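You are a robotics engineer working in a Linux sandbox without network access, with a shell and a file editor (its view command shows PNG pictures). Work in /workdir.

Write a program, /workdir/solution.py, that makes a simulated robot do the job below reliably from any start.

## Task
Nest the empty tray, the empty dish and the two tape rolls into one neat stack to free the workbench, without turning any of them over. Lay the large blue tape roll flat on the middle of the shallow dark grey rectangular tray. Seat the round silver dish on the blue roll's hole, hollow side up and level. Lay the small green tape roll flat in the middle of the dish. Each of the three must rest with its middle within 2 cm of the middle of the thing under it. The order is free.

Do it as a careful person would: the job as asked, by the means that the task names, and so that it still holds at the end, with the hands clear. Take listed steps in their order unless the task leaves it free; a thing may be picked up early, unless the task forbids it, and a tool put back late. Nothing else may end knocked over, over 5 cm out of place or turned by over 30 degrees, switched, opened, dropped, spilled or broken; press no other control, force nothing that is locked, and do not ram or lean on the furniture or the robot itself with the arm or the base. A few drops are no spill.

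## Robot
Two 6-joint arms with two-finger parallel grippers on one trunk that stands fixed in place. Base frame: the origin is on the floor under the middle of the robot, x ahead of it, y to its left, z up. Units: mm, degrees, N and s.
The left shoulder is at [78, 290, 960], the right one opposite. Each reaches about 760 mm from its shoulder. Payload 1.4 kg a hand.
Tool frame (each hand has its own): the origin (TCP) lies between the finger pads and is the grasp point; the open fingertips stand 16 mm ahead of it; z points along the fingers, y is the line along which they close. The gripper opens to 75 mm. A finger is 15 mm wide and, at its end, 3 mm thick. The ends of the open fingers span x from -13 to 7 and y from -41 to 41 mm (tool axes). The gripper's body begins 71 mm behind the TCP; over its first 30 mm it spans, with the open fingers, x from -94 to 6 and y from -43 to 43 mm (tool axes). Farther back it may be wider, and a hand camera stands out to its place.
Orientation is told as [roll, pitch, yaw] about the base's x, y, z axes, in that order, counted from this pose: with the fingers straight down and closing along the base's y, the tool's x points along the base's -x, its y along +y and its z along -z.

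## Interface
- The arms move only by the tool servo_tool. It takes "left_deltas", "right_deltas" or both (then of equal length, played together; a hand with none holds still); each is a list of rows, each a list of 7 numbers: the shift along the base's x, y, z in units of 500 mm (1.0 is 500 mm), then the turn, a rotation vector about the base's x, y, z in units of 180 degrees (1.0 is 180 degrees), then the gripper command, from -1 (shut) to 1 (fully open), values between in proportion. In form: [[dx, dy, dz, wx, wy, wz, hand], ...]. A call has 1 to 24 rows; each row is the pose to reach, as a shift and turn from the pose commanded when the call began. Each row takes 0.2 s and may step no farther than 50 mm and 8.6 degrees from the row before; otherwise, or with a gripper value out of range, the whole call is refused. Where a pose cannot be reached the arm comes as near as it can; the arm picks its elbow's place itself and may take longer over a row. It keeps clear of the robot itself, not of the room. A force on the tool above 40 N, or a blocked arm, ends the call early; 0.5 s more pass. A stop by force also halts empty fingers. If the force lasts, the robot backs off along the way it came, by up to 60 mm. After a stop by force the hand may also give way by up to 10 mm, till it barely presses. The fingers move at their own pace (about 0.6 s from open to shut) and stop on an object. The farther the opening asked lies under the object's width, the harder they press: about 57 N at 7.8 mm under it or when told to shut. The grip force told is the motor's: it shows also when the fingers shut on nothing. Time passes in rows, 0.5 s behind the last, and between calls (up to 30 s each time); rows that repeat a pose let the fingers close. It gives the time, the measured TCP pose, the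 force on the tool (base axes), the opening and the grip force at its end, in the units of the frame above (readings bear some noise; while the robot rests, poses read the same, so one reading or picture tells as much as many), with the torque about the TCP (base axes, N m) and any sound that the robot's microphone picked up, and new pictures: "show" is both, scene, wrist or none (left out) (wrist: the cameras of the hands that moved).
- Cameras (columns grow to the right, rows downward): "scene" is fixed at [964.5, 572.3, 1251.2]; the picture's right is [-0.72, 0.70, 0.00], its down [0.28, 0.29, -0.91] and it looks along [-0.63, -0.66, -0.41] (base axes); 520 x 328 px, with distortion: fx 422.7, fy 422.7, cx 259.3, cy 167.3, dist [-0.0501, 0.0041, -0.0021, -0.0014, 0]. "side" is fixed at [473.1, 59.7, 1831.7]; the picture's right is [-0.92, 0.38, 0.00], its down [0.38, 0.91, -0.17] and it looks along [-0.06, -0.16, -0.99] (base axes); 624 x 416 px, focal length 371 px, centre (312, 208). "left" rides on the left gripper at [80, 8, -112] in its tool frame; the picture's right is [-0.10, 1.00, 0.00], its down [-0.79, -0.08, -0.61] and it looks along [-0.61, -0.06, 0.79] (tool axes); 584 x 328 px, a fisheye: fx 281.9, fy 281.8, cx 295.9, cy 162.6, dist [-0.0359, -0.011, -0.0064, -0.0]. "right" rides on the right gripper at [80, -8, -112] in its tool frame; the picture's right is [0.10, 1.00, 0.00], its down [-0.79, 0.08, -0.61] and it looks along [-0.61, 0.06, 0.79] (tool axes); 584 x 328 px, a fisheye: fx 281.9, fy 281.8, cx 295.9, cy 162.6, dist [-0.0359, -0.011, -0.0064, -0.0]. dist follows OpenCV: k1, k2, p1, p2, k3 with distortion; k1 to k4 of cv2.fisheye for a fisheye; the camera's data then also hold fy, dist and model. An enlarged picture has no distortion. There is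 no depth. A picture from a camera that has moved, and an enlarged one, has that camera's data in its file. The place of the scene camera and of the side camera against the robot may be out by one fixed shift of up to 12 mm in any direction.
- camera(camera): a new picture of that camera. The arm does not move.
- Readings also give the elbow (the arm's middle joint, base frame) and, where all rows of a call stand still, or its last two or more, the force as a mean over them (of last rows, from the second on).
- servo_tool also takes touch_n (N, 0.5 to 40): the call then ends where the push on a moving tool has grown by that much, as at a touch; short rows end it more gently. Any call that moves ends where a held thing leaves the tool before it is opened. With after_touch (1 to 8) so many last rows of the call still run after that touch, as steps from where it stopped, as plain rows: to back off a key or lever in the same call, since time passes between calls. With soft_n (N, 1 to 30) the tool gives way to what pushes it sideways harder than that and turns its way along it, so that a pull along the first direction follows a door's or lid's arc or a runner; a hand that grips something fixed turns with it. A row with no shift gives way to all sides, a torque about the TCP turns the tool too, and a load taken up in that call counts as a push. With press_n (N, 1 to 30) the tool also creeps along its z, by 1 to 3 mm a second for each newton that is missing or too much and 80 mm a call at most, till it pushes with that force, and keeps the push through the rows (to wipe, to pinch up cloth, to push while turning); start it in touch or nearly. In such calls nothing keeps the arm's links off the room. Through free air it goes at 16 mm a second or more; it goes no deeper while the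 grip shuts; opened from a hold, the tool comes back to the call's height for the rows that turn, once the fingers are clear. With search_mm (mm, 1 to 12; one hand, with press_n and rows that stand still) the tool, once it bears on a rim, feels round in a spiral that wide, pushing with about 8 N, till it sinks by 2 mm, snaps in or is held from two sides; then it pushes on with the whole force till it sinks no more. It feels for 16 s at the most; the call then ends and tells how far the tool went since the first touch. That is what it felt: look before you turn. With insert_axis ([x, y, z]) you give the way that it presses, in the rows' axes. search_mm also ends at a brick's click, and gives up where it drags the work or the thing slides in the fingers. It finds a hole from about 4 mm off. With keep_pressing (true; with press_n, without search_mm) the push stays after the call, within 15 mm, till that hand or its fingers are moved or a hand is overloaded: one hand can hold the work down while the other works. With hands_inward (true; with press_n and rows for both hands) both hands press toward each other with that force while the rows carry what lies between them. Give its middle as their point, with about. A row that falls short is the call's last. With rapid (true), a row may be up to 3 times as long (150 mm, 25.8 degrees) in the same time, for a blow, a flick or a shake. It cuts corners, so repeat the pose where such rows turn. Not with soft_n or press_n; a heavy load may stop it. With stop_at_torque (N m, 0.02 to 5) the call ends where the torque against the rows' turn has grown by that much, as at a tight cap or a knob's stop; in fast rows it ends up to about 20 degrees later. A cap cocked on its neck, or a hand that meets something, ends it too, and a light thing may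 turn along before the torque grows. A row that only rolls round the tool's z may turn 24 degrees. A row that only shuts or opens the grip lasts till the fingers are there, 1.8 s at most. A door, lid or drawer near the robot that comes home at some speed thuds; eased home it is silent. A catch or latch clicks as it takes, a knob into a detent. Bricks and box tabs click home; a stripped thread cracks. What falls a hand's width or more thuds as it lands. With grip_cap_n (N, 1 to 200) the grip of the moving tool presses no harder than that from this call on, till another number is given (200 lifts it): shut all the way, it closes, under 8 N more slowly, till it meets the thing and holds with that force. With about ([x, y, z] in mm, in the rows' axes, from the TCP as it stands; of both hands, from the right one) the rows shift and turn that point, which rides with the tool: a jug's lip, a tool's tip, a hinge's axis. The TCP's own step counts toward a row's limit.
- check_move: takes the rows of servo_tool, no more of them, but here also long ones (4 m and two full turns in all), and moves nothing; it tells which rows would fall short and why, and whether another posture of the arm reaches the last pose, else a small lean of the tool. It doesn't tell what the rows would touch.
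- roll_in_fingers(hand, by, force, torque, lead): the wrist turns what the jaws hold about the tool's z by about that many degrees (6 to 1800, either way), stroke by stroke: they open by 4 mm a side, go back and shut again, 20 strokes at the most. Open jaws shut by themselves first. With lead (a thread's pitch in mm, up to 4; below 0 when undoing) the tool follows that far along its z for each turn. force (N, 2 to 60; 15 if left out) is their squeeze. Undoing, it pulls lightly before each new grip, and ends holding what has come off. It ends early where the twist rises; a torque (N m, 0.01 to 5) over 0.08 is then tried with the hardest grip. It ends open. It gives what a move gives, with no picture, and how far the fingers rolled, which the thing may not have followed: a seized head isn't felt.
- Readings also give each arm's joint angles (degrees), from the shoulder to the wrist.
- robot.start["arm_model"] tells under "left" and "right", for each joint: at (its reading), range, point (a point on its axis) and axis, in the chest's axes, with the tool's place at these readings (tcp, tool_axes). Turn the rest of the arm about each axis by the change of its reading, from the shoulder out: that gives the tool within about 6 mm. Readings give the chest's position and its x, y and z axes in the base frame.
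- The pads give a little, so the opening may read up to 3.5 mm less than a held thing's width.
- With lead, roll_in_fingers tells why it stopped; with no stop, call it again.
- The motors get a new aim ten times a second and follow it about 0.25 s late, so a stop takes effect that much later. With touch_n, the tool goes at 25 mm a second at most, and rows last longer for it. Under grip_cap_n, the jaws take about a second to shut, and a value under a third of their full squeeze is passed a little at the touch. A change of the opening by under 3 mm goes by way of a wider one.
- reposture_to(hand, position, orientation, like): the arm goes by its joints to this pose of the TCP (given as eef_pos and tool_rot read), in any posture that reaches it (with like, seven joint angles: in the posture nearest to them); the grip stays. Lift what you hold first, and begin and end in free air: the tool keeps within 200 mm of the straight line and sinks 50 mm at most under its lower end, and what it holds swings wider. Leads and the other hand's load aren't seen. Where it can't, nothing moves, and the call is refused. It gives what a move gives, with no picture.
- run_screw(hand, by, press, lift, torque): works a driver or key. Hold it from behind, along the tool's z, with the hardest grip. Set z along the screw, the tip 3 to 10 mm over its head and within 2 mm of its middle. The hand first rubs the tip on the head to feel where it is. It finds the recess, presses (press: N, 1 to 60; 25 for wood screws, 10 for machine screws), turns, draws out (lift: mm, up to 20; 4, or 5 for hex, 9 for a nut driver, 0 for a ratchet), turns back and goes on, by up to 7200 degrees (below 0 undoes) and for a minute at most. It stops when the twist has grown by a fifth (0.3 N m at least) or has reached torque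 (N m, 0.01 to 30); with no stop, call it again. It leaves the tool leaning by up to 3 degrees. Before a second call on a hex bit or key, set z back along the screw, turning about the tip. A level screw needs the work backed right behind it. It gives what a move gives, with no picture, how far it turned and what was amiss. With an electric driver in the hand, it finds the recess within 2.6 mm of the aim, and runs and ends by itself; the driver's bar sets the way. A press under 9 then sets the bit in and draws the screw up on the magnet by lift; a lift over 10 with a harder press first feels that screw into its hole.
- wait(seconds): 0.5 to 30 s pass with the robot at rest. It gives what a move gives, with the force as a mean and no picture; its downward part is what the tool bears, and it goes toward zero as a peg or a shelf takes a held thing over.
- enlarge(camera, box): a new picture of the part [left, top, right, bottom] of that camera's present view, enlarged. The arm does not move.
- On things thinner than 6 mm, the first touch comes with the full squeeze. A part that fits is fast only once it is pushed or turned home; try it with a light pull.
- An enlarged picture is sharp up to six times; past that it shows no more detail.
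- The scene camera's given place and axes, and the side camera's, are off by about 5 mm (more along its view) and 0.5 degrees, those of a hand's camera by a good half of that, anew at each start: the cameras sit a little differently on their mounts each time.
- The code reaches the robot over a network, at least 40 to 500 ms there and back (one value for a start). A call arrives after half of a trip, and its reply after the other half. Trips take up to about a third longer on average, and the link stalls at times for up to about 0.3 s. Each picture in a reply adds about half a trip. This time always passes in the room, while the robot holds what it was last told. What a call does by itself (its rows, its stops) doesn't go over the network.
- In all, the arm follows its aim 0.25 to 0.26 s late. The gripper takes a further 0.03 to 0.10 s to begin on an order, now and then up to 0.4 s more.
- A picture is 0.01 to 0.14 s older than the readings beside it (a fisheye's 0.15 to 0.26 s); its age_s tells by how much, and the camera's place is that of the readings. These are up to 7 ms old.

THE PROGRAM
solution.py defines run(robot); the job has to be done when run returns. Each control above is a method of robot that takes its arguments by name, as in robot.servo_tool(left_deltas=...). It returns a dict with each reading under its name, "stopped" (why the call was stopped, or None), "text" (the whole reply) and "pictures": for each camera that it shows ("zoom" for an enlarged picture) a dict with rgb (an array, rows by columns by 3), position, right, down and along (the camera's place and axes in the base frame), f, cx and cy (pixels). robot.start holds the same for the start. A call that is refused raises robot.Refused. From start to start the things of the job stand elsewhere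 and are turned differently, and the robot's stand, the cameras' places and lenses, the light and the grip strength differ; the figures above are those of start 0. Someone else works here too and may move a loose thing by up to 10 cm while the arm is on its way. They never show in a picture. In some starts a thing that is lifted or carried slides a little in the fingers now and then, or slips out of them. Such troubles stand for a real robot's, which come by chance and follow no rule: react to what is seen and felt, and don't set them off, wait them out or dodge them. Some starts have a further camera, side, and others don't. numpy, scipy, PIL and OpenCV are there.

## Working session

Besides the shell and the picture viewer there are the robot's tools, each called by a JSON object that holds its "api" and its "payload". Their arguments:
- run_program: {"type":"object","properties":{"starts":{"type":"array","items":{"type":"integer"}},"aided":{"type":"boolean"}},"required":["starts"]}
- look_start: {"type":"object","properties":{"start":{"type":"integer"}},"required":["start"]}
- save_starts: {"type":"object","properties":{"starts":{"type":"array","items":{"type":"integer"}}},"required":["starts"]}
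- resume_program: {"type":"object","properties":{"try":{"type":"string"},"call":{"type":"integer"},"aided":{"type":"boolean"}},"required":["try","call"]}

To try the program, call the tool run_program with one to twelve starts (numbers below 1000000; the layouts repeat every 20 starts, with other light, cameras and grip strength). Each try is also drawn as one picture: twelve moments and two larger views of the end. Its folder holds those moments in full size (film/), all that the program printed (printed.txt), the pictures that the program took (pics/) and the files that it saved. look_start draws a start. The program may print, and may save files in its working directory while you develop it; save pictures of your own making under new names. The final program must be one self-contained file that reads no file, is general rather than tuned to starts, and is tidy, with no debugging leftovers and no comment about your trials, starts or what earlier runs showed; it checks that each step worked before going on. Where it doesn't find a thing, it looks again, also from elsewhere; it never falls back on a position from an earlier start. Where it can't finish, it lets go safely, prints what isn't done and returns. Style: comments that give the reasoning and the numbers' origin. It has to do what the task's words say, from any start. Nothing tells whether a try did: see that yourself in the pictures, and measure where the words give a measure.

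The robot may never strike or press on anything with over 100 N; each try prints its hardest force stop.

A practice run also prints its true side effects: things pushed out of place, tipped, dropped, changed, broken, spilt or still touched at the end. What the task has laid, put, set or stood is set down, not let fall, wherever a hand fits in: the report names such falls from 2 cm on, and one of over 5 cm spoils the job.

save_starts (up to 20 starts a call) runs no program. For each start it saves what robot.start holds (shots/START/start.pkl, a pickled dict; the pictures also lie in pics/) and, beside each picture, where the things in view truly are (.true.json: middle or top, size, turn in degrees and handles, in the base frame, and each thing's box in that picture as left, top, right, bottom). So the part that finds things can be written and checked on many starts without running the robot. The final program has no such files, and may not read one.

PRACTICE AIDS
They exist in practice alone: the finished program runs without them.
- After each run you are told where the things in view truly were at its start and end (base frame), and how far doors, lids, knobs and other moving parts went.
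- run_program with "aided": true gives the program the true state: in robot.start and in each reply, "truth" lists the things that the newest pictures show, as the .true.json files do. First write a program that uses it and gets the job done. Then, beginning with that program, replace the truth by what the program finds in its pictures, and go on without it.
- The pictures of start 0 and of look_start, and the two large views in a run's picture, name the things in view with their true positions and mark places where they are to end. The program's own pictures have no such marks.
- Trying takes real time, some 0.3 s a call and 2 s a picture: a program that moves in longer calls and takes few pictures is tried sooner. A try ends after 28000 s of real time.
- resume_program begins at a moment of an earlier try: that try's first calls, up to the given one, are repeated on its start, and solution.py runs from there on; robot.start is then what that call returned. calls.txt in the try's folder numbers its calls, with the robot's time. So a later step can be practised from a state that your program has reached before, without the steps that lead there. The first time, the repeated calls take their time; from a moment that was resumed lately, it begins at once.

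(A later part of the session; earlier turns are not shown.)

View /workdir/dev/a.png

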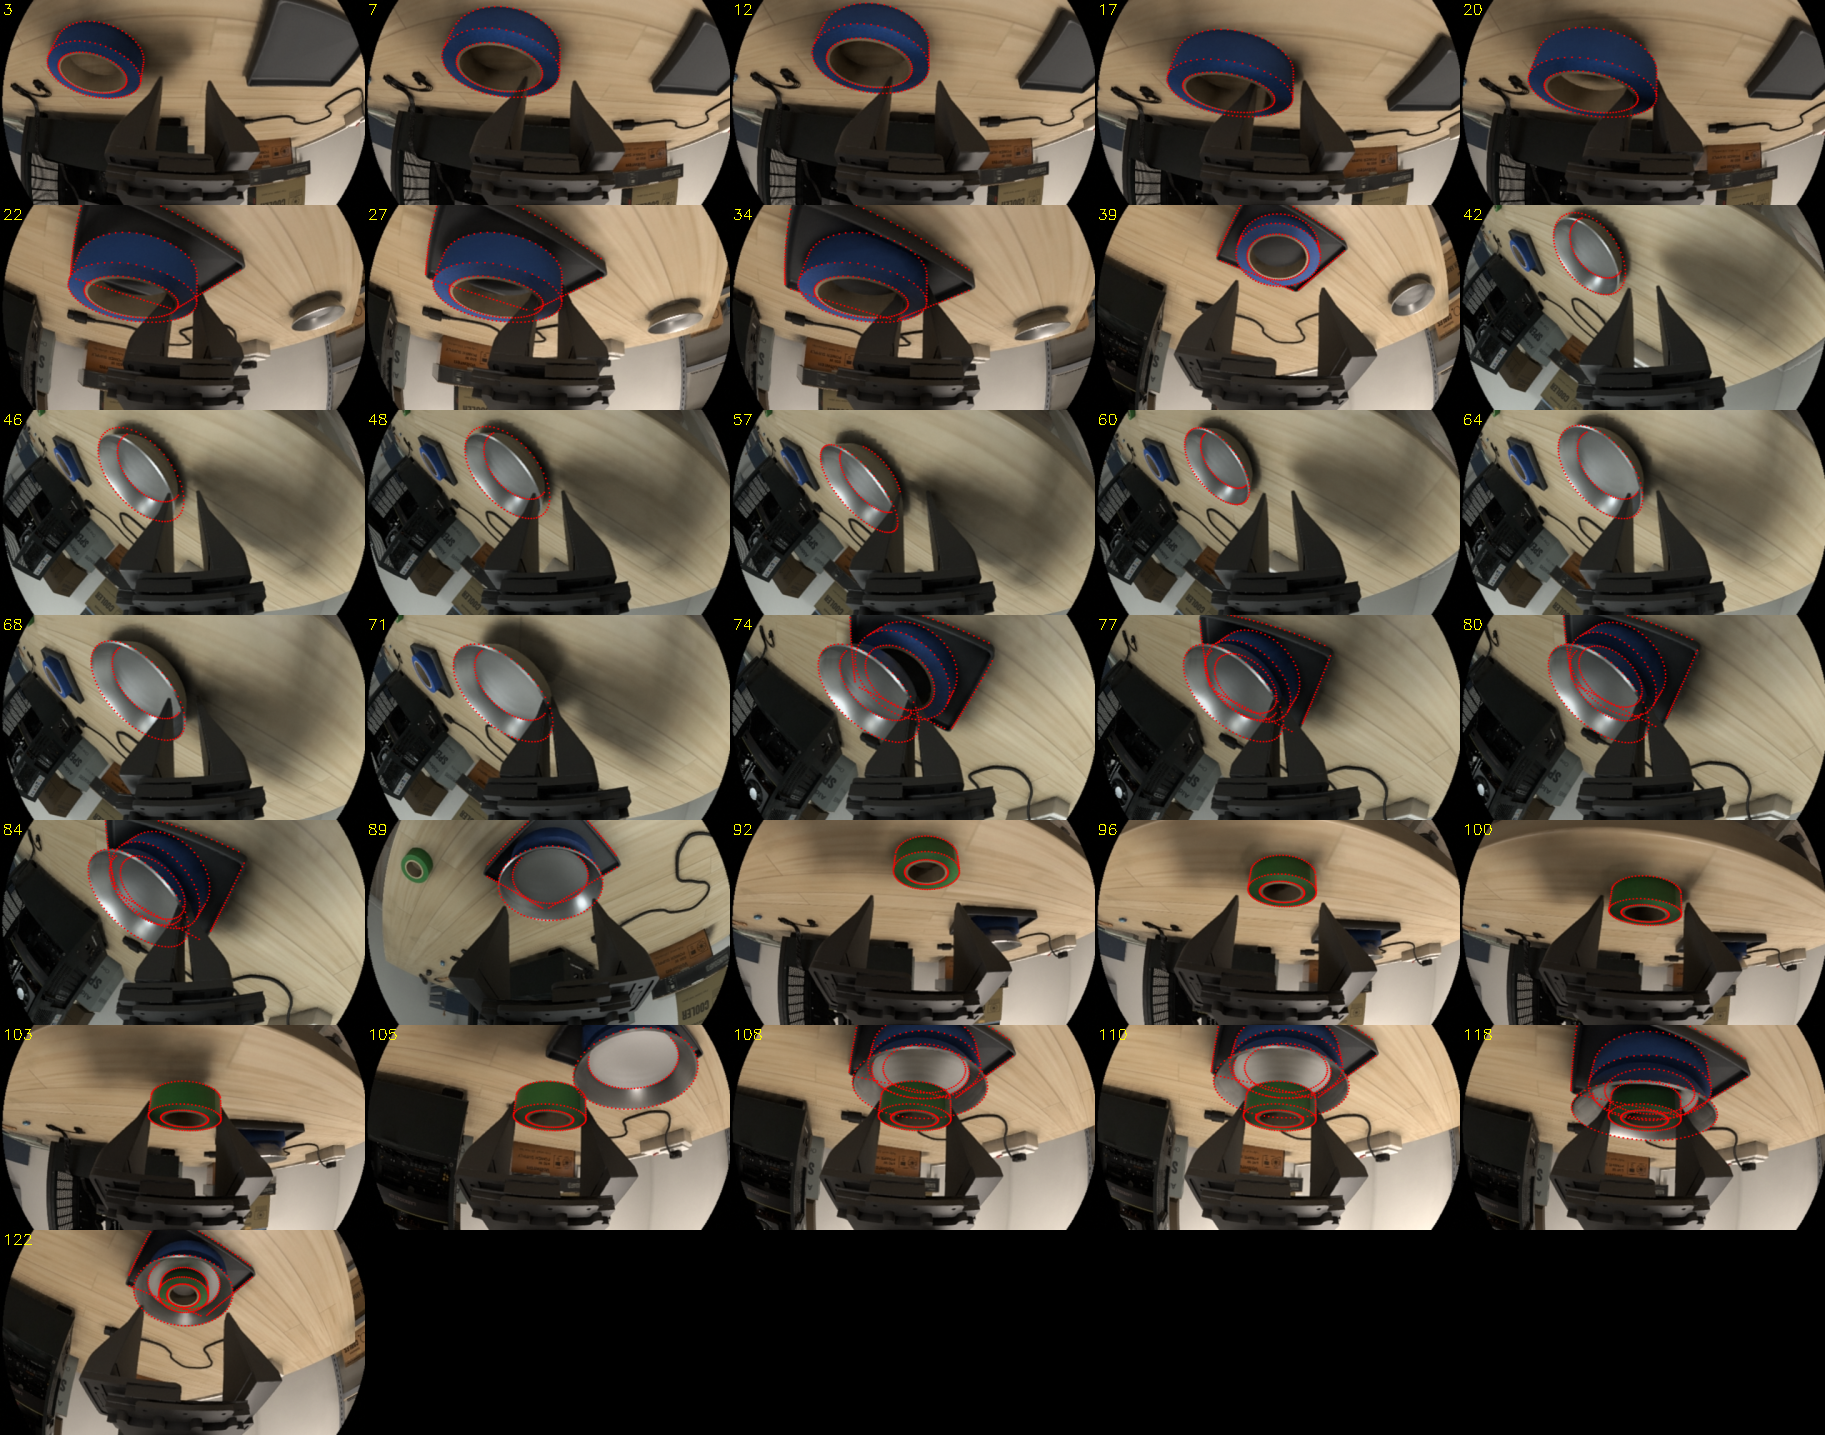

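{"api": "run_program", "payload": {"starts": [0,2,3,4,5,6], "aided": true}}

```text
start 0: the program ran to its end; ended at 233 s after 197 calls; force stops 0; side effects: none; picture: runs/008_start0/film.png
truly, at the start (base frame, mm): masking tape middle [616.0, -214.0, 792.0], turned -88.0 degrees; antistatic tray middle [615.0, 18.0, 788.0], turned 108.0 degrees; screw dish middle [487.0, 263.0, 794.0], turned 53.0 degrees; insulating tape middle [401.0, -61.0, 789.0], turned 170.0 degrees; spare eight-pin plug middle [608.0, -446.0, 785.0], turned -90.0 degrees; six-pin plug middle [610.0, -540.0, 785.0], turned -90.0 degrees; two-pin plug middle [611.0, -556.0, 785.0], turned -90.0 degrees; spare plug lead middle [641.0, -490.0, 784.0]; spare plug lead middle [644.0, -488.0, 783.0]; spare plug lead middle [646.0, -487.0, 782.0]; spare plug lead middle [648.0, -485.0, 782.0]
truly, at the end (base frame, mm): masking tape middle [614.0, 21.0, 798.0], turned -54.0 degrees; antistatic tray middle [615.0, 18.0, 788.0], turned 108.0 degrees; screw dish middle [614.0, 21.0, 825.0], turned 74.0 degrees; insulating tape middle [616.0, 20.0, 826.0], turned 146.0 degrees; spare eight-pin plug middle [608.0, -446.0, 785.0], turned -90.0 degrees; six-pin plug middle [610.0, -540.0, 785.0], turned -90.0 degrees; wall plug middle [660.0, 370.0, 835.0], turned -90.0 degrees; spare plug lead middle [641.0, -490.0, 784.0]; spare plug lead middle [644.0, -488.0, 783.0]; spare plug lead middle [646.0, -487.0, 782.0]
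truly, parts that move: power supply switch turns from -12 (shut) to 12 (open) degrees: -12 at the start, -12 to -12 on the way, -12 at the end; spare plug latch turns from 0 (shut) to 14 (open) degrees: -0 at the start, -0 to -0 on the way, -0 at the end; bench socket switch turns from -12 (shut) to 12 (open) degrees: -12 at the start, -12 to -12 on the way, -12 at the end
Looking again: the blue roll would not go down on the tray
Looking again: the green roll is not seen in the fingers
Looking again: no grip takes the green roll where it has to go
Looking again: no grip takes the green roll where it has to go
Not done: the green roll is not seated on the dish.

start 2: the program ran to its end; ended at 155 s after 114 calls; force stops 0; side effects: none; picture: runs/008_start2/film.png
truly, at the start (base frame, mm): masking tape middle [591.0, -165.0, 792.0], turned 128.0 degrees; antistatic tray middle [490.0, 120.0, 788.0], turned 79.0 degrees; screw dish middle [504.0, 396.0, 794.0], turned 49.0 degrees; insulating tape middle [541.0, -15.0, 789.0], turned -177.0 degrees; six-pin plug middle [610.0, -440.0, 785.0], turned -90.0 degrees; spare eight-pin plug middle [608.0, -346.0, 785.0], turned -90.0 degrees; usb stick middle [606.0, -565.0, 784.0], turned -160.0 degrees; spare plug lead middle [642.0, -390.0, 784.0]; spare plug lead middle [644.0, -388.0, 783.0]; spare plug lead middle [646.0, -387.0, 782.0]; spare plug lead middle [648.0, -385.0, 782.0]; mains lead middle [711.0, 257.0, 790.0]; wall plug middle [660.0, 470.0, 835.0], turned -90.0 degrees
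truly, at the end (base frame, mm): masking tape middle [492.0, 123.0, 798.0], turned 161.0 degrees; antistatic tray middle [490.0, 120.0, 788.0], turned 79.0 degrees; screw dish middle [496.0, 126.0, 825.0], turned 51.0 degrees; insulating tape middle [494.0, 125.0, 826.0], turned 170.0 degrees; six-pin plug middle [610.0, -440.0, 785.0], turned -90.0 degrees; spare eight-pin plug middle [608.0, -346.0, 785.0], turned -90.0 degrees; usb stick middle [606.0, -565.0, 784.0], turned -160.0 degrees; wall plug middle [660.0, 470.0, 835.0], turned -90.0 degrees; spare plug lead middle [642.0, -390.0, 784.0]; spare plug lead middle [644.0, -388.0, 783.0]; spare plug lead middle [646.0, -387.0, 782.0]; spare plug lead middle [648.0, -385.0, 782.0]
truly, parts that move: power supply switch turns from -12 (shut) to 12 (open) degrees: -12 at the start, -12 to -12 on the way, -12 at the end; spare plug latch turns from 0 (shut) to 14 (open) degrees: -0 at the start, -0 to -0 on the way, -0 at the end; bench socket switch turns from -12 (shut) to 12 (open) degrees: -12 at the start, -12 to -12 on the way, -12 at the end; six-pin plug latch turns from 0 (shut) to 14 (open) degrees: -0 at the start, -0 to -0 on the way, -0 at the end
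Looking again: the green roll lies elsewhere than planned
The stack is complete.

start 3: the program crashed; ended at 229 s after 190 calls; force stops 0; side effects: memory tray was pushed out of place; insulating tape is still touched; picture: runs/008_start3/film.png
truly, at the start (base frame, mm): masking tape middle [577.0, -329.0, 792.0], turned 86.0 degrees; antistatic tray middle [607.0, -49.0, 788.0], turned -76.0 degrees; screw dish middle [396.0, 90.0, 794.0], turned 170.0 degrees; insulating tape middle [344.0, -101.0, 789.0], turned 139.0 degrees; spare plug latch middle [610.0, -446.0, 792.0], turned to -0.0 degrees (shut 0.0, open 14.0); spare eight-pin plug middle [608.0, -446.0, 785.0], turned -90.0 degrees; six-pin plug middle [610.0, -540.0, 785.0], turned -90.0 degrees
truly, at the end (base frame, mm): masking tape middle [549.0, 25.0, 798.0], turned 150.0 degrees; antistatic tray middle [553.0, 19.0, 788.0], turned -74.0 degrees; screw dish middle [618.0, -44.0, 809.0], turned 163.0 degrees; insulating tape middle [663.0, -95.0, 828.0], turned -155.0 degrees; kettle-type plug middle [768.0, -88.0, 789.0], turned -166.0 degrees; upright slot cover middle [766.0, -184.0, 971.0], turned -90.0 degrees; power supply switch middle [845.0, -185.0, 852.0], turned to -12.0 degrees (shut -12.0, open 12.0); upright slot cover middle [787.0, -184.0, 971.0], turned -90.0 degrees; slot cover thumbscrew middle [823.0, -194.0, 926.0], turned -90.0 degrees; slot cover thumbscrew middle [823.0, -194.0, 946.0], turned -90.0 degrees; upright slot cover middle [808.0, -184.0, 971.0], turned -90.0 degrees; slot cover thumbscrew middle [823.0, -194.0, 966.0], turned -90.0 degrees; upright cover thumbscrew middle [774.0, -182.0, 1026.0], turned -90.0 degrees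; riveted slot rail middle [788.0, -181.0, 1020.0], turned -90.0 degrees; slot cover thumbscrew middle [823.0, -194.0, 986.0], turned -90.0 degrees; upright cover thumbscrew middle [795.0, -182.0, 1026.0], turned -90.0 degrees
truly, parts that move: spare plug latch turns from 0 (shut) to 14 (open) degrees: -0 at the start, -0 to -0 on the way, -0 at the end; six-pin plug latch turns from 0 (shut) to 14 (open) degrees: -0 at the start, -0 to -0 on the way, -0 at the end; power supply switch turns from -12 (shut) to 12 (open) degrees: -12 at the start, -12 to -12 on the way, -12 at the end
Looking again: the green roll lies elsewhere than planned
Looking again: the green roll would not go down on the dish
Traceback (most recent call last):
  File "/workdir/dev/main.py", line 1085, in shift
    self.place(thing, plan)
    ~~~~~~~~~~^^^^^^^^^^^^^
  File "/workdir/dev/main.py", line 1036, in place
    raise Setback(f"the {under.name} is not where it was")
main.Setback: the dish is not where it was

During handling of the above exception, another exception occurred:

Traceback (most recent call last):
  File "/workdir/dev/hook.py", line 49, in run
    try: M.run(R)
         ~~~~~^^^
  File "/workdir/dev/main.py", line 1150, in run
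    Job(robot).run()
    ~~~~~~~~~~~~~~^^
  File "/workdir/dev/main.py", line 1138, in run
    self.step(self.undone()[0])
    ~~~~~~~~~^^^^^^^^^^^^^^^^^^
  File "/workdir/dev/main.py", line 1115, in step
    self.shift(thing, plan)
    ~~~~~~~~~~^^^^^^^^^^^^^
  File "/workdir/dev/hook.py", line 25, in w
    r=g(s,*a,**k)
  File "/workdir/dev/main.py", line 1087, in shift
    self.recover(arm, plan)
    ~~~~~~~~~~~~^^^^^^^^^^^
  File "/workdir/dev/main.py", line 1098, in recover
    self.set_down(arm, plan, self.free_spots(thing, arm.tool @ arm.grip.p))
                             ~~~~~~~~~~~~~~~^^^^^^^^^^^^^^^^^^^^^^^^^^^^^^
  File "/workdir/dev/main.py", line 890, in free_spots
    spots = [np.array([x, y, BENCH]) for x in np.arange(min(xs) + 40, max(xs) + 1, 25)
                                                        ~~~^^^^
ValueError: min() iterable argument is empty

start 4: the program ran to its end; ended at 195 s after 122 calls; force stops 0; side effects: memory tray was pushed out of place; picture: runs/008_start4/film.png
truly, at the start (base frame, mm): masking tape middle [550.0, -282.0, 792.0], turned 43.0 degrees; antistatic tray middle [647.0, -66.0, 788.0], turned 73.0 degrees; screw dish middle [557.0, 368.0, 794.0], turned 154.0 degrees; insulating tape middle [459.0, -69.0, 789.0], turned -134.0 degrees; six-pin plug middle [660.0, -490.0, 785.0], turned -90.0 degrees; spare eight-pin plug middle [658.0, -396.0, 785.0], turned -90.0 degrees
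truly, at the end (base frame, mm): masking tape middle [679.0, -176.0, 798.0], turned 82.0 degrees; antistatic tray middle [676.0, -169.0, 788.0], turned 76.0 degrees; screw dish middle [687.0, -151.0, 825.0], turned 151.0 degrees; insulating tape middle [459.0, -69.0, 789.0], turned -134.0 degrees
truly, parts that move: power supply switch turns from -12 (shut) to 12 (open) degrees: -12 at the start, -12 to -12 on the way, -12 at the end; spare plug latch turns from 0 (shut) to 14 (open) degrees: -0 at the start, -0 to -0 on the way, -0 at the end; six-pin plug latch turns from 0 (shut) to 14 (open) degrees: -0 at the start, -0 to -0 on the way, -0 at the end; bench socket switch turns from -12 (shut) to 12 (open) degrees: -12 at the start, -12 to -12 on the way, -12 at the end
Looking again: this grip does not reach the blue roll
Looking again: the blue roll is not where it was
Looking again: the dish lies elsewhere than planned
Looking again: no grip takes the dish where it has to go
Looking again: no grip takes the dish where it has to go
Not done: the blue roll is not seated on the tray.
Not done: the dish is not seated on the blue roll.
Not done: the green roll is not seated on the dish.

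start 5: the program ran to its end; ended at 187 s after 103 calls; force stops 0; side effects: none; picture: runs/008_start5/film.png
truly, at the start (base frame, mm): masking tape middle [599.0, -122.0, 792.0], turned -60.0 degrees; antistatic tray middle [386.0, 100.0, 788.0], turned 72.0 degrees; screw dish middle [384.0, 416.0, 794.0], turned 118.0 degrees; insulating tape middle [420.0, -45.0, 789.0], turned 22.0 degrees; six-pin plug middle [560.0, -440.0, 785.0], turned -90.0 degrees; two-pin plug middle [561.0, -456.0, 785.0], turned -90.0 degrees; spare plug latch middle [560.0, -346.0, 792.0], turned to -0.0 degrees (shut 0.0, open 14.0); spare eight-pin plug middle [558.0, -346.0, 785.0], turned -90.0 degrees; usb stick middle [555.0, -565.0, 784.0], turned -160.0 degrees; spare plug lead middle [591.0, -390.0, 784.0]; spare plug lead middle [594.0, -388.0, 783.0]; spare plug lead middle [596.0, -387.0, 782.0]; spare plug lead middle [598.0, -385.0, 782.0]; wall plug middle [610.0, 470.0, 835.0], turned -90.0 degrees; mains lead middle [661.0, 257.0, 790.0]
truly, at the end (base frame, mm): masking tape middle [386.0, 102.0, 798.0], turned -65.0 degrees; antistatic tray middle [386.0, 100.0, 788.0], turned 72.0 degrees; screw dish middle [387.0, 101.0, 825.0], turned 120.0 degrees; insulating tape middle [386.0, 100.0, 826.0], turned 22.0 degrees; six-pin plug middle [560.0, -440.0, 785.0], turned -90.0 degrees; two-pin plug middle [561.0, -456.0, 785.0], turned -90.0 degrees; spare plug latch middle [560.0, -346.0, 792.0], turned to -0.0 degrees (shut 0.0, open 14.0); spare eight-pin plug middle [558.0, -346.0, 785.0], turned -90.0 degrees; usb stick middle [555.0, -565.0, 784.0], turned -160.0 degrees; wall plug middle [610.0, 470.0, 835.0], turned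 -90.0 degrees; spare plug lead middle [591.0, -390.0, 784.0]; spare plug lead middle [594.0, -388.0, 783.0]; spare plug lead middle [596.0, -387.0, 782.0]; spare plug lead middle [598.0, -385.0, 782.0]
truly, parts that move: spare plug latch turns from 0 (shut) to 14 (open) degrees: -0 at the start, -0 to -0 on the way, -0 at the end; power supply switch turns from -12 (shut) to 12 (open) degrees: -12 at the start, -12 to -12 on the way, -12 at the end; six-pin plug latch turns from 0 (shut) to 14 (open) degrees: -0 at the start, -0 to -0 on the way, -0 at the end
The stack is complete.

start 6: the program ran to its end; ended at 223 s after 138 calls; force stops 0; side effects: none; picture: runs/008_start6/film.png
truly, at the start (base frame, mm): masking tape middle [607.0, -229.0, 792.0], turned -59.0 degrees; antistatic tray middle [566.0, 106.0, 788.0], turned 37.0 degrees; screw dish middle [418.0, 356.0, 794.0], turned -66.0 degrees; insulating tape middle [530.0, -73.0, 789.0], turned -30.0 degrees; six-pin plug latch middle [662.0, -440.0, 792.0], turned to -0.0 degrees (shut 0.0, open 14.0); six-pin plug middle [660.0, -440.0, 785.0], turned -90.0 degrees; two-pin plug middle [661.0, -456.0, 785.0], turned -90.0 degrees; spare plug latch middle [660.0, -346.0, 792.0], turned to -0.0 degrees (shut 0.0, open 14.0); spare eight-pin plug middle [658.0, -346.0, 785.0], turned -90.0 degrees
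truly, at the end (base frame, mm): masking tape middle [566.0, 109.0, 798.0], turned -47.0 degrees; antistatic tray middle [567.0, 107.0, 788.0], turned 37.0 degrees; screw dish middle [559.0, 109.0, 825.0], turned -57.0 degrees; insulating tape middle [559.0, 109.0, 826.0], turned -31.0 degrees
truly, parts that move: six-pin plug latch turns from 0 (shut) to 14 (open) degrees: -0 at the start, -0 to -0 on the way, -0 at the end; spare plug latch turns from 0 (shut) to 14 (open) degrees: -0 at the start, -0 to -0 on the way, -0 at the end; power supply switch turns from -12 (shut) to 12 (open) degrees: -12 at the start, -12 to -12 on the way, -12 at the end; bench socket switch turns from -12 (shut) to 12 (open) degrees: -12 at the start, -12 to -12 on the way, -12 at the end
The stack is complete.
```

```bash
cd /workdir && cat > dev/d.sh <<'E'
#!/bin/bash
# d.sh RUN from to : compact diag
awk -v a=${2:-0} -v b=${3:-99999} '$1>=a && $1<=b' /workdir/runs/$1/diag.txt | grep -v "  load" | sed -E 's/([0-9]{2,3})\.[0-9]/\1/g; s/ look / /; s/err /e/' | cut -c1-${4:-260}
E
chmod +x dev/d.sh; dev/d.sh 008_start4; echo; dev/d.sh 008_start3 30
```

```text
0 scan {'tray': '[658 -65 780]', 'blue': '[560 -281 780]', 'dish': '[567 370 780]', 'gree': '[469 -67 780]'}
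0 SHIFT blue roll right cost 1.8 lean [0.0 -46 0.0] at [-5.7 47 19] head 0 None
3  r F e[-3.3 -4.2 12 4.0 -3.1 0.0] | blue [553 -289 780] t0.0 s0.98 v1.00 T[550 -282] z780 t0 
7  r C e[-3.6 -3.8 11 3.5 -3.6 0.0] | blue [551 -289 780] t0.0 s0.97 v0.92 T[550 -282] z780 t0 
11  r C e[-3.7 -3.7 11 3.2 -3.9 0.0] | blue [551 -289 780] t0.0 s0.91 v0.96 T[550 -282] z780 t0 
17  r F e[-3.2 -4.3 8.8 3.7 -2.7 -1.0] | tray [655 -68 780] t0.0 s1.00 v0.60 T[647 -66] z780 t0 | HELD [692 -138 811] t0.8 T[685 -136] z811 t1
19  r C e[-3.4 -4.4 9.5 3.7 -2.7 -0.7] | tray [651 -70 780] t0.0 s0.86 v0.45 T[647 -66] z780 t0 | HELD [647 -71 800] t2.6 T[643 -66] z797 t3
21  r C e[-3.4 -4.4 10 3.6 -2.5 -0.7] | tray [650 -72 780] t0.0 s0.91 v0.41 T[647 -66] z780 t0 | HELD [651 -71 806] t0.2 T[648 -66] z806 t0
27  r C e[-3.7 -4.6 11 3.9 -3.2 -0.5] | tray [650 -73 780] t0.0 s0.91 v0.51 T[647 -66] z780 t0 | HELD [651 -71 786] t1.0 T[647 -66] z786 t0
27  let go [0.3 -46 40] strain 0.54 trim [2.0 0.4 -2.7] F [-0.7, -0.2, 1.8]
35  r F e[-2.9 -2.6 6.0 3.3 -2.5 -1.4] | blue [656 -71 789] t0.5 s0.90 v0.93 T[647 -66] z786 t0 | tray [659 -70 780] t0.0 s1.00 v0.54 T[647 -66] z780 t0 
35 SHIFT dish left cost 1.9 lean [-32 -30 9.7] at [-6.3 60 25] head 8 None
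38  l F e[-0.7 0.3 1.8 -0.2 -0.6 -0.0] | dish [561 371 780] t0.0 s0.81 v1.00 T[557 368] z780 t0 
42  l C e[-0.5 0.3 1.1 -0.2 -0.4 0.0] | dish [560 368 780] t0.0 s0.79 v0.95 T[557 368] z780 t0 
45  l C e[-0.4 0.3 0.2 -0.3 -0.3 0.0] | dish [561 367 780] t0.0 s0.81 v0.94 T[557 368] z780 t0 
50  l C e[-0.5 0.3 0.6 -0.3 -0.5 0.0] | dish [560 368 780] t0.0 s0.85 v0.91 T[557 368] z780 t0 
55  l F e[3.0 -1.7 -1.5 1.7 3.1 0.0] | blue [693 -185 786] t0.0 s0.93 v0.56 T[679 -176] z786 t0 | HELD [645 -86 816] t4.7 T[643 -80] z806 t4
55 SETBACK this grip does not reach the blue roll
66  let go [-29 -32 15] strain 0.00 trim [-1.9 0.7 -3.8] F [-3.2, 0.7, 0.9]
68 SHIFT dish right cost 0.7 lean [31 -9.0 -2.8] at [-3.6 -60 25] head -48 None
71  r F e[-3.1 -3.1 13 3.8 -2.6 -1.4] | dish [630 -1.5 780] t0.0 s0.79 v1.00 T[631 3.0] z780 t0 
76  r C e[-3.0 -3.0 12 3.7 -2.5 -1.4] | dish [631 -1.1 780] t0.0 s0.92 v0.84 T[631 3.0] z780 t0 
82  r C e[-3.0 -3.1 12 3.8 -2.4 -1.4] | dish [631 -1.0 780] t0.0 s0.92 v0.79 T[631 3.0] z780 t0 
88  r F e[-4.8 -1.4 9.4 2.3 -4.1 -1.4] | blue [679 -177 786] t0.0 s0.99 v0.47 T[679 -176] z786 t0 | HELD [711 -182 824] t2.7 T[709 -180] z823 t1
90  r C e[-5.9 1.3 10 3.0 -4.1 -4.4] | tray [682 -171 780] t0.0 s1.00 v0.28 T[676 -169] z780 t0 | HELD [670 -179 814] t1.6 T[673 -179] z810 t3
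96  r F e[-5.9 1.3 10 3.0 -4.1 -4.4] |  | HELD [689 -151 817] t1.0 T[679 -152] z811 t2
96 SETBACK the blue roll is not where it was
101  let go [27 -8.4 -58] strain 0.98 trim [1.2 0.5 4.0] F [-7.5, -1.1, -0.7]
109 survey (array([ 6827552112, -171612187 ,  780.        ]), 200) {'gree': '[469 -67 780]t0', 'dish': '[694 -150 780]t0'}
115 survey (array([ 6787411685, -1739012869,  786.        ]), 200) {'gree': '[469 -67 780]t0', 'dish': '[694 -150 780]t0'}
118 scan {'gree': '[469 -67 780]', 'dish': '[694 -150 780]', 'tray': '[688 -168 780]', 'blue': '[691 -177 780]'}
118 SHIFT dish right cost 3.3 lean [-32 -30 9.7] at [-6.3 60 25] head 48 [509 50 780]
120  r F e[-8.6 1.1 -12 3.4 -7.5 -4.3] | dish [811 -121 780] t0.0 s0.64 v0.75 T[687 -151] z811 t0 
120 SETBACK the dish lies elsewhere than planned
121 SETBACK no grip takes the dish where it has to go
121 SETBACK no grip takes the dish where it has to go
122 cpu 22

32  r C e[0.4 1.0 -1.7 -1.3 0.7 -0.6] | tray [609 -44 780] t0.0 s1.00 v0.45 T[607 -49] z780 t0 | HELD [609 -42 787] t0.5 T[608 -46] z786 t0
32  let go [-0.2 -34 64] strain 0.41 trim [0.8 -0.3 -5.7] F [-3.6, -0.7, 1.9]
37  r F e[0.4 0.2 0.0 -1.0 0.6 -0.3] | blue [608 -45 787] t0.6 s0.97 v0.97 T[608 -46] z786 t0 | tray [609 -48 780] t0.0 s1.00 v0.51 T[607 -49] z780 t0 
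37 SHIFT dish right cost 0.7 lean [31 -9.0 -2.8] at [-3.6 -60 25] head -16 None
39  r F e[-0.2 0.3 -1.1 -1.1 0.1 -0.3] | dish [395 95 780] t0.0 s0.86 v1.00 T[396 90] z780 t0 
43  r C e[-0.2 0.4 -2.3 -1.2 0.0 -0.3] | dish [394 95 780] t0.0 s0.94 v0.84 T[396 90] z780 t0 
47  r C e[-0.2 0.3 -2.8 -1.1 0.1 -0.3] | dish [394 95 780] t0.0 s0.92 v0.80 T[396 90] z780 t0 
53  r F e[-0.3 -0.4 -3.1 -0.6 0.0 -0.3] | blue [608 -46 786] t0.0 s0.94 v0.51 T[608 -46] z786 t0 | tray [609 -48 779] t0.5 s0.92 v0.32 T[607 -49] z780 t0 | HELD [619 -20 827] t0.3 T[617 -21] z827 t1
56  r C e[-0.5 -0.1 -2.2 -0.7 -0.1 -0.4] | blue [608 -46 787] t0.2 s0.92 v0.24 T[608 -46] z786 t0 | tray [609 -48 780] t0.0 s1.00 v0.29 T[607 -49] z780 t0 | HELD [605 -47 819] t0.5 T[604 -49] z818 t1
58  r C e[-0.5 -0.0 -1.6 -0.8 -0.1 -0.4] | blue [608 -45 786] t0.6 s0.93 v0.26 T[608 -46] z786 t0 | tray [608 -48 780] t0.0 s1.00 v0.29 T[607 -49] z780 t0 | HELD [608 -45 820] t0.3 T[607 -47] z819 t1
61  r C e[-0.5 0.0 -1.5 -0.8 -0.1 -0.4] | blue [607 -45 787] t0.3 s0.80 v0.22 T[608 -46] z786 t0 | tray [608 -48 780] t0.0 s1.00 v0.29 T[607 -49] z780 t0 | HELD [609 -44 811] t0.5 T[608 -46] z811 t0
61  let go [27 -11 -33] strain 0.04 trim [1.4 -0.1 0.3] F [-1.0, 0.4, 1.5]
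65  r F e[-0.3 0.3 -0.1 -0.8 0.1 -0.6] | dish [610 -43 812] t0.9 s0.86 v0.95 T[608 -46] z811 t0 | tray [610 -47 780] t0.0 s1.00 v0.36 T[607 -49] z780 t0 
65 SHIFT green roll right cost 1.5 lean [0.0 -42 0.0] at [-6.8 0.0 19] head -8 None
67  r F e[-0.1 -0.1 -0.3 -0.5 0.3 -0.6] | gree [357 -152 780] t0.0 s0.97 v0.99 T[358 -156] z780 t0 
67 SETBACK the green roll lies elsewhere than planned
68 SHIFT green roll right cost 1.5 lean [0.0 -42 0.0] at [-6.8 0.0 19] head -24 None
70  r F e[-0.3 -0.1 -0.1 -0.5 0.1 -0.6] | gree [358 -154 780] t0.0 s0.96 v1.00 T[358 -156] z780 t0 
74  r C e[-0.4 -0.1 -0.2 -0.5 -0.0 -0.6] | gree [358 -154 780] t0.0 s0.97 v1.00 T[358 -156] z780 t0 
78  r C e[-0.4 0.0 -0.4 -0.8 -0.2 -0.6] | gree [358 -154 780] t0.0 s0.92 v0.93 T[358 -156] z780 t0 
83  r F e[0.5 -0.4 -2.9 -0.4 0.8 -0.6] | dish [611 -45 811] t0.0 s0.94 v0.93 T[608 -46] z811 t0 | HELD [661 -107 849] t1.1 T[659 -107] z849 t1
86  r C e[0.6 -0.2 -3.5 -0.6 0.9 -0.6] | dish [609 -42 811] t0.0 s0.92 v0.63 T[608 -46] z811 t0 | blue [608 -43 786] t0.2 s0.91 v0.27 T[608 -46] z786 t0 | tray [609 -45 779] t0.5 s1.00 v0.21 T[607 -49] z780 t0 | HELD [610 -46 838] t2.5 T[609 -49] z838 t1
89  r C e[0.7 -0.2 -4.5 -0.6 1.0 -0.6] | dish [609 -42 811] t0.0 s0.93 v0.68 T[608 -46] z811 t0 | blue [608 -43 786] t0.4 s0.95 v0.25 T[608 -46] z786 t0 | tray [609 -46 779] t0.5 s1.00 v0.21 T[607 -49] z780 t0 | HELD [609 -43 843] t0.8 T[606 -46] z843 t1
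97  r C e[0.6 -0.2 -3.4 -0.6 0.7 -0.6] | dish [609 -43 811] t0.0 s0.96 v0.47 T[608 -46] z811 t0 | blue [609 -43 785] t0.4 s0.90 v0.31 T[608 -46] z786 t0 | tray [607 -46 779] t0.5 s1.00 v0.27 T[607 -49] z780 t0 | HELD [612 -43 823] t11 T[606 -45] z818 t0
100  r F e[0.5 -0.3 -3.9 -0.5 0.6 -0.6] | dish [609 -42 811] t0.0 s0.85 v0.84 T[608 -46] z811 t0 | blue [608 -43 786] t0.1 s0.88 v0.32 T[608 -46] z786 t0 | HELD [605 -42 843] t11 T[601 -47] z836 t11
104  r C e[0.6 -0.3 -3.3 -0.5 0.8 -0.6] | dish [610 -44 811] t0.0 s0.94 v0.70 T[608 -46] z811 t0 | blue [609 -45 786] t0.2 s0.85 v0.21 T[608 -46] z786 t0 | tray [607 -48 779] t0.3 s1.00 v0.18 T[607 -49] z780 t0 | HELD [607 -43 846] t0.9 T[605 -44] z846 t1
113  r C e[0.6 -0.3 -3.0 -0.6 0.8 -0.6] | dish [610 -45 811] t0.0 s0.96 v0.48 T[608 -46] z811 t0 | blue [610 -46 786] t0.3 s0.90 v0.31 T[608 -46] z786 t0 | tray [610 -48 779] t0.7 s1.00 v0.26 T[607 -49] z780 t0 | HELD [617 -45 822] t11 T[608 -45] z817 t0
116  r F e[0.9 -0.2 -4.2 -0.6 1.1 -0.6] | dish [610 -44 811] t0.0 s0.91 v0.73 T[608 -46] z811 t0 | blue [609 -45 785] t0.7 s0.92 v0.32 T[608 -46] z786 t0 | HELD [604 -44 840] t10 T[599 -47] z834 t10
121  r C e[0.7 -0.3 -3.2 -0.5 0.9 -0.6] | dish [610 -45 811] t0.0 s0.91 v0.67 T[608 -46] z811 t0 | blue [609 -46 786] t0.2 s0.92 v0.24 T[608 -46] z786 t0 | tray [609 -48 779] t0.4 s1.00 v0.21 T[607 -49] z780 t0 | HELD [608 -45 843] t0.2 T[606 -46] z844 t0
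130  r C e[0.7 -0.2 -3.4 -0.7 0.9 -0.6] | dish [610 -45 811] t0.0 s0.95 v0.49 T[608 -46] z811 t0 | blue [610 -46 785] t0.4 s0.94 v0.31 T[608 -46] z786 t0 | tray [607 -49 779] t0.6 s1.00 v0.26 T[607 -49] z780 t0 | HELD [617 -44 822] t11 T[609 -46] z817 t0
133  r F e[-1.0 -0.4 -4.7 -0.5 -0.9 -0.6] | dish [606 -44 811] t0.0 s0.68 v1.00 T[608 -46] z811 t0 | blue [609 -45 785] t1.2 s0.94 v0.31 T[608 -46] z786 t0 | HELD [613 -45 860] t7.5 T[602 -48] z837 t12
137  r C e[-1.3 -0.6 -4.0 -0.3 -1.3 -0.6] | dish [606 -43 811] t0.0 s0.68 v0.78 T[608 -46] z811 t0 | blue [609 -43 785] t1.2 s0.90 v0.31 T[608 -46] z786 t0 | tray [606 -47 778] t1.2 s1.00 v0.27 T[607 -49] z780 t0 | HELD [605 -40 845] t2.3 T[594 -48] z828 t4
145  r C e[-0.3 -0.4 -2.5 -0.5 0.5 -0.6] | dish [608 -43 811] t0.0 s0.98 v0.60 T[608 -46] z811 t0 | blue [607 -43 785] t0.8 s0.92 v0.33 T[608 -46] z786 t0 | tray [605 -47 778] t0.9 s1.00 v0.35 T[607 -49] z780 t0 | HELD [603 -41 834] t18 T[597 -50] z816 t3
146 SETBACK the green roll would not go down on the dish
157  let go [0.7 -49 23] strain 0.00 trim [-4.2 -2.0 -7.5] F [-4.8, -2.2, 0.6]
159 SHIFT green roll right cost 1.4 lean [0.0 -42 0.0] at [-6.8 0.0 19] head 8 None
161  r F e[-0.9 -0.3 33 -0.6 0.2 -0.6] | gree [598 -45 853] t0.7 s0.91 v1.00 T[598 -48] z817 t0 | dish [632 -39 811] t0.0 s0.68 v0.60 T[608 -46] z811 t0 
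165  r C e[-0.9 -0.3 33 -0.6 0.2 -0.6] | gree [598 -46 853] t0.4 s0.92 v1.00 T[598 -48] z817 t0 
170  r C e[-0.8 -0.5 29 -0.4 0.3 -0.6] | gree [599 -47 849] t0.2 s0.91 v0.85 T[598 -48] z817 t0 | dish [626 -43 811] t0.0 s0.70 v0.52 T[608 -46] z811 t0 
175  r F e[-0.6 -0.7 29 -0.2 0.5 -0.6] | dish [616 -33 811] t0.0 s0.60 v1.00 T[678 -118] z767 t20 | HELD [678 -108 852] t0.2 T[676 -109] z820 t0
187  r C e[-0.6 -0.7 29 -0.2 0.5 -0.6] |  | HELD [620 -32 848] t1.1 T[620 -36] z816 t1
189  r F e[-0.6 -0.7 29 -0.2 0.5 -0.6] |  | HELD [665 -95 850] t0.9 T[663 -95] z818 t1
189 SETBACK the dish is not where it was
190 cpu 20
```

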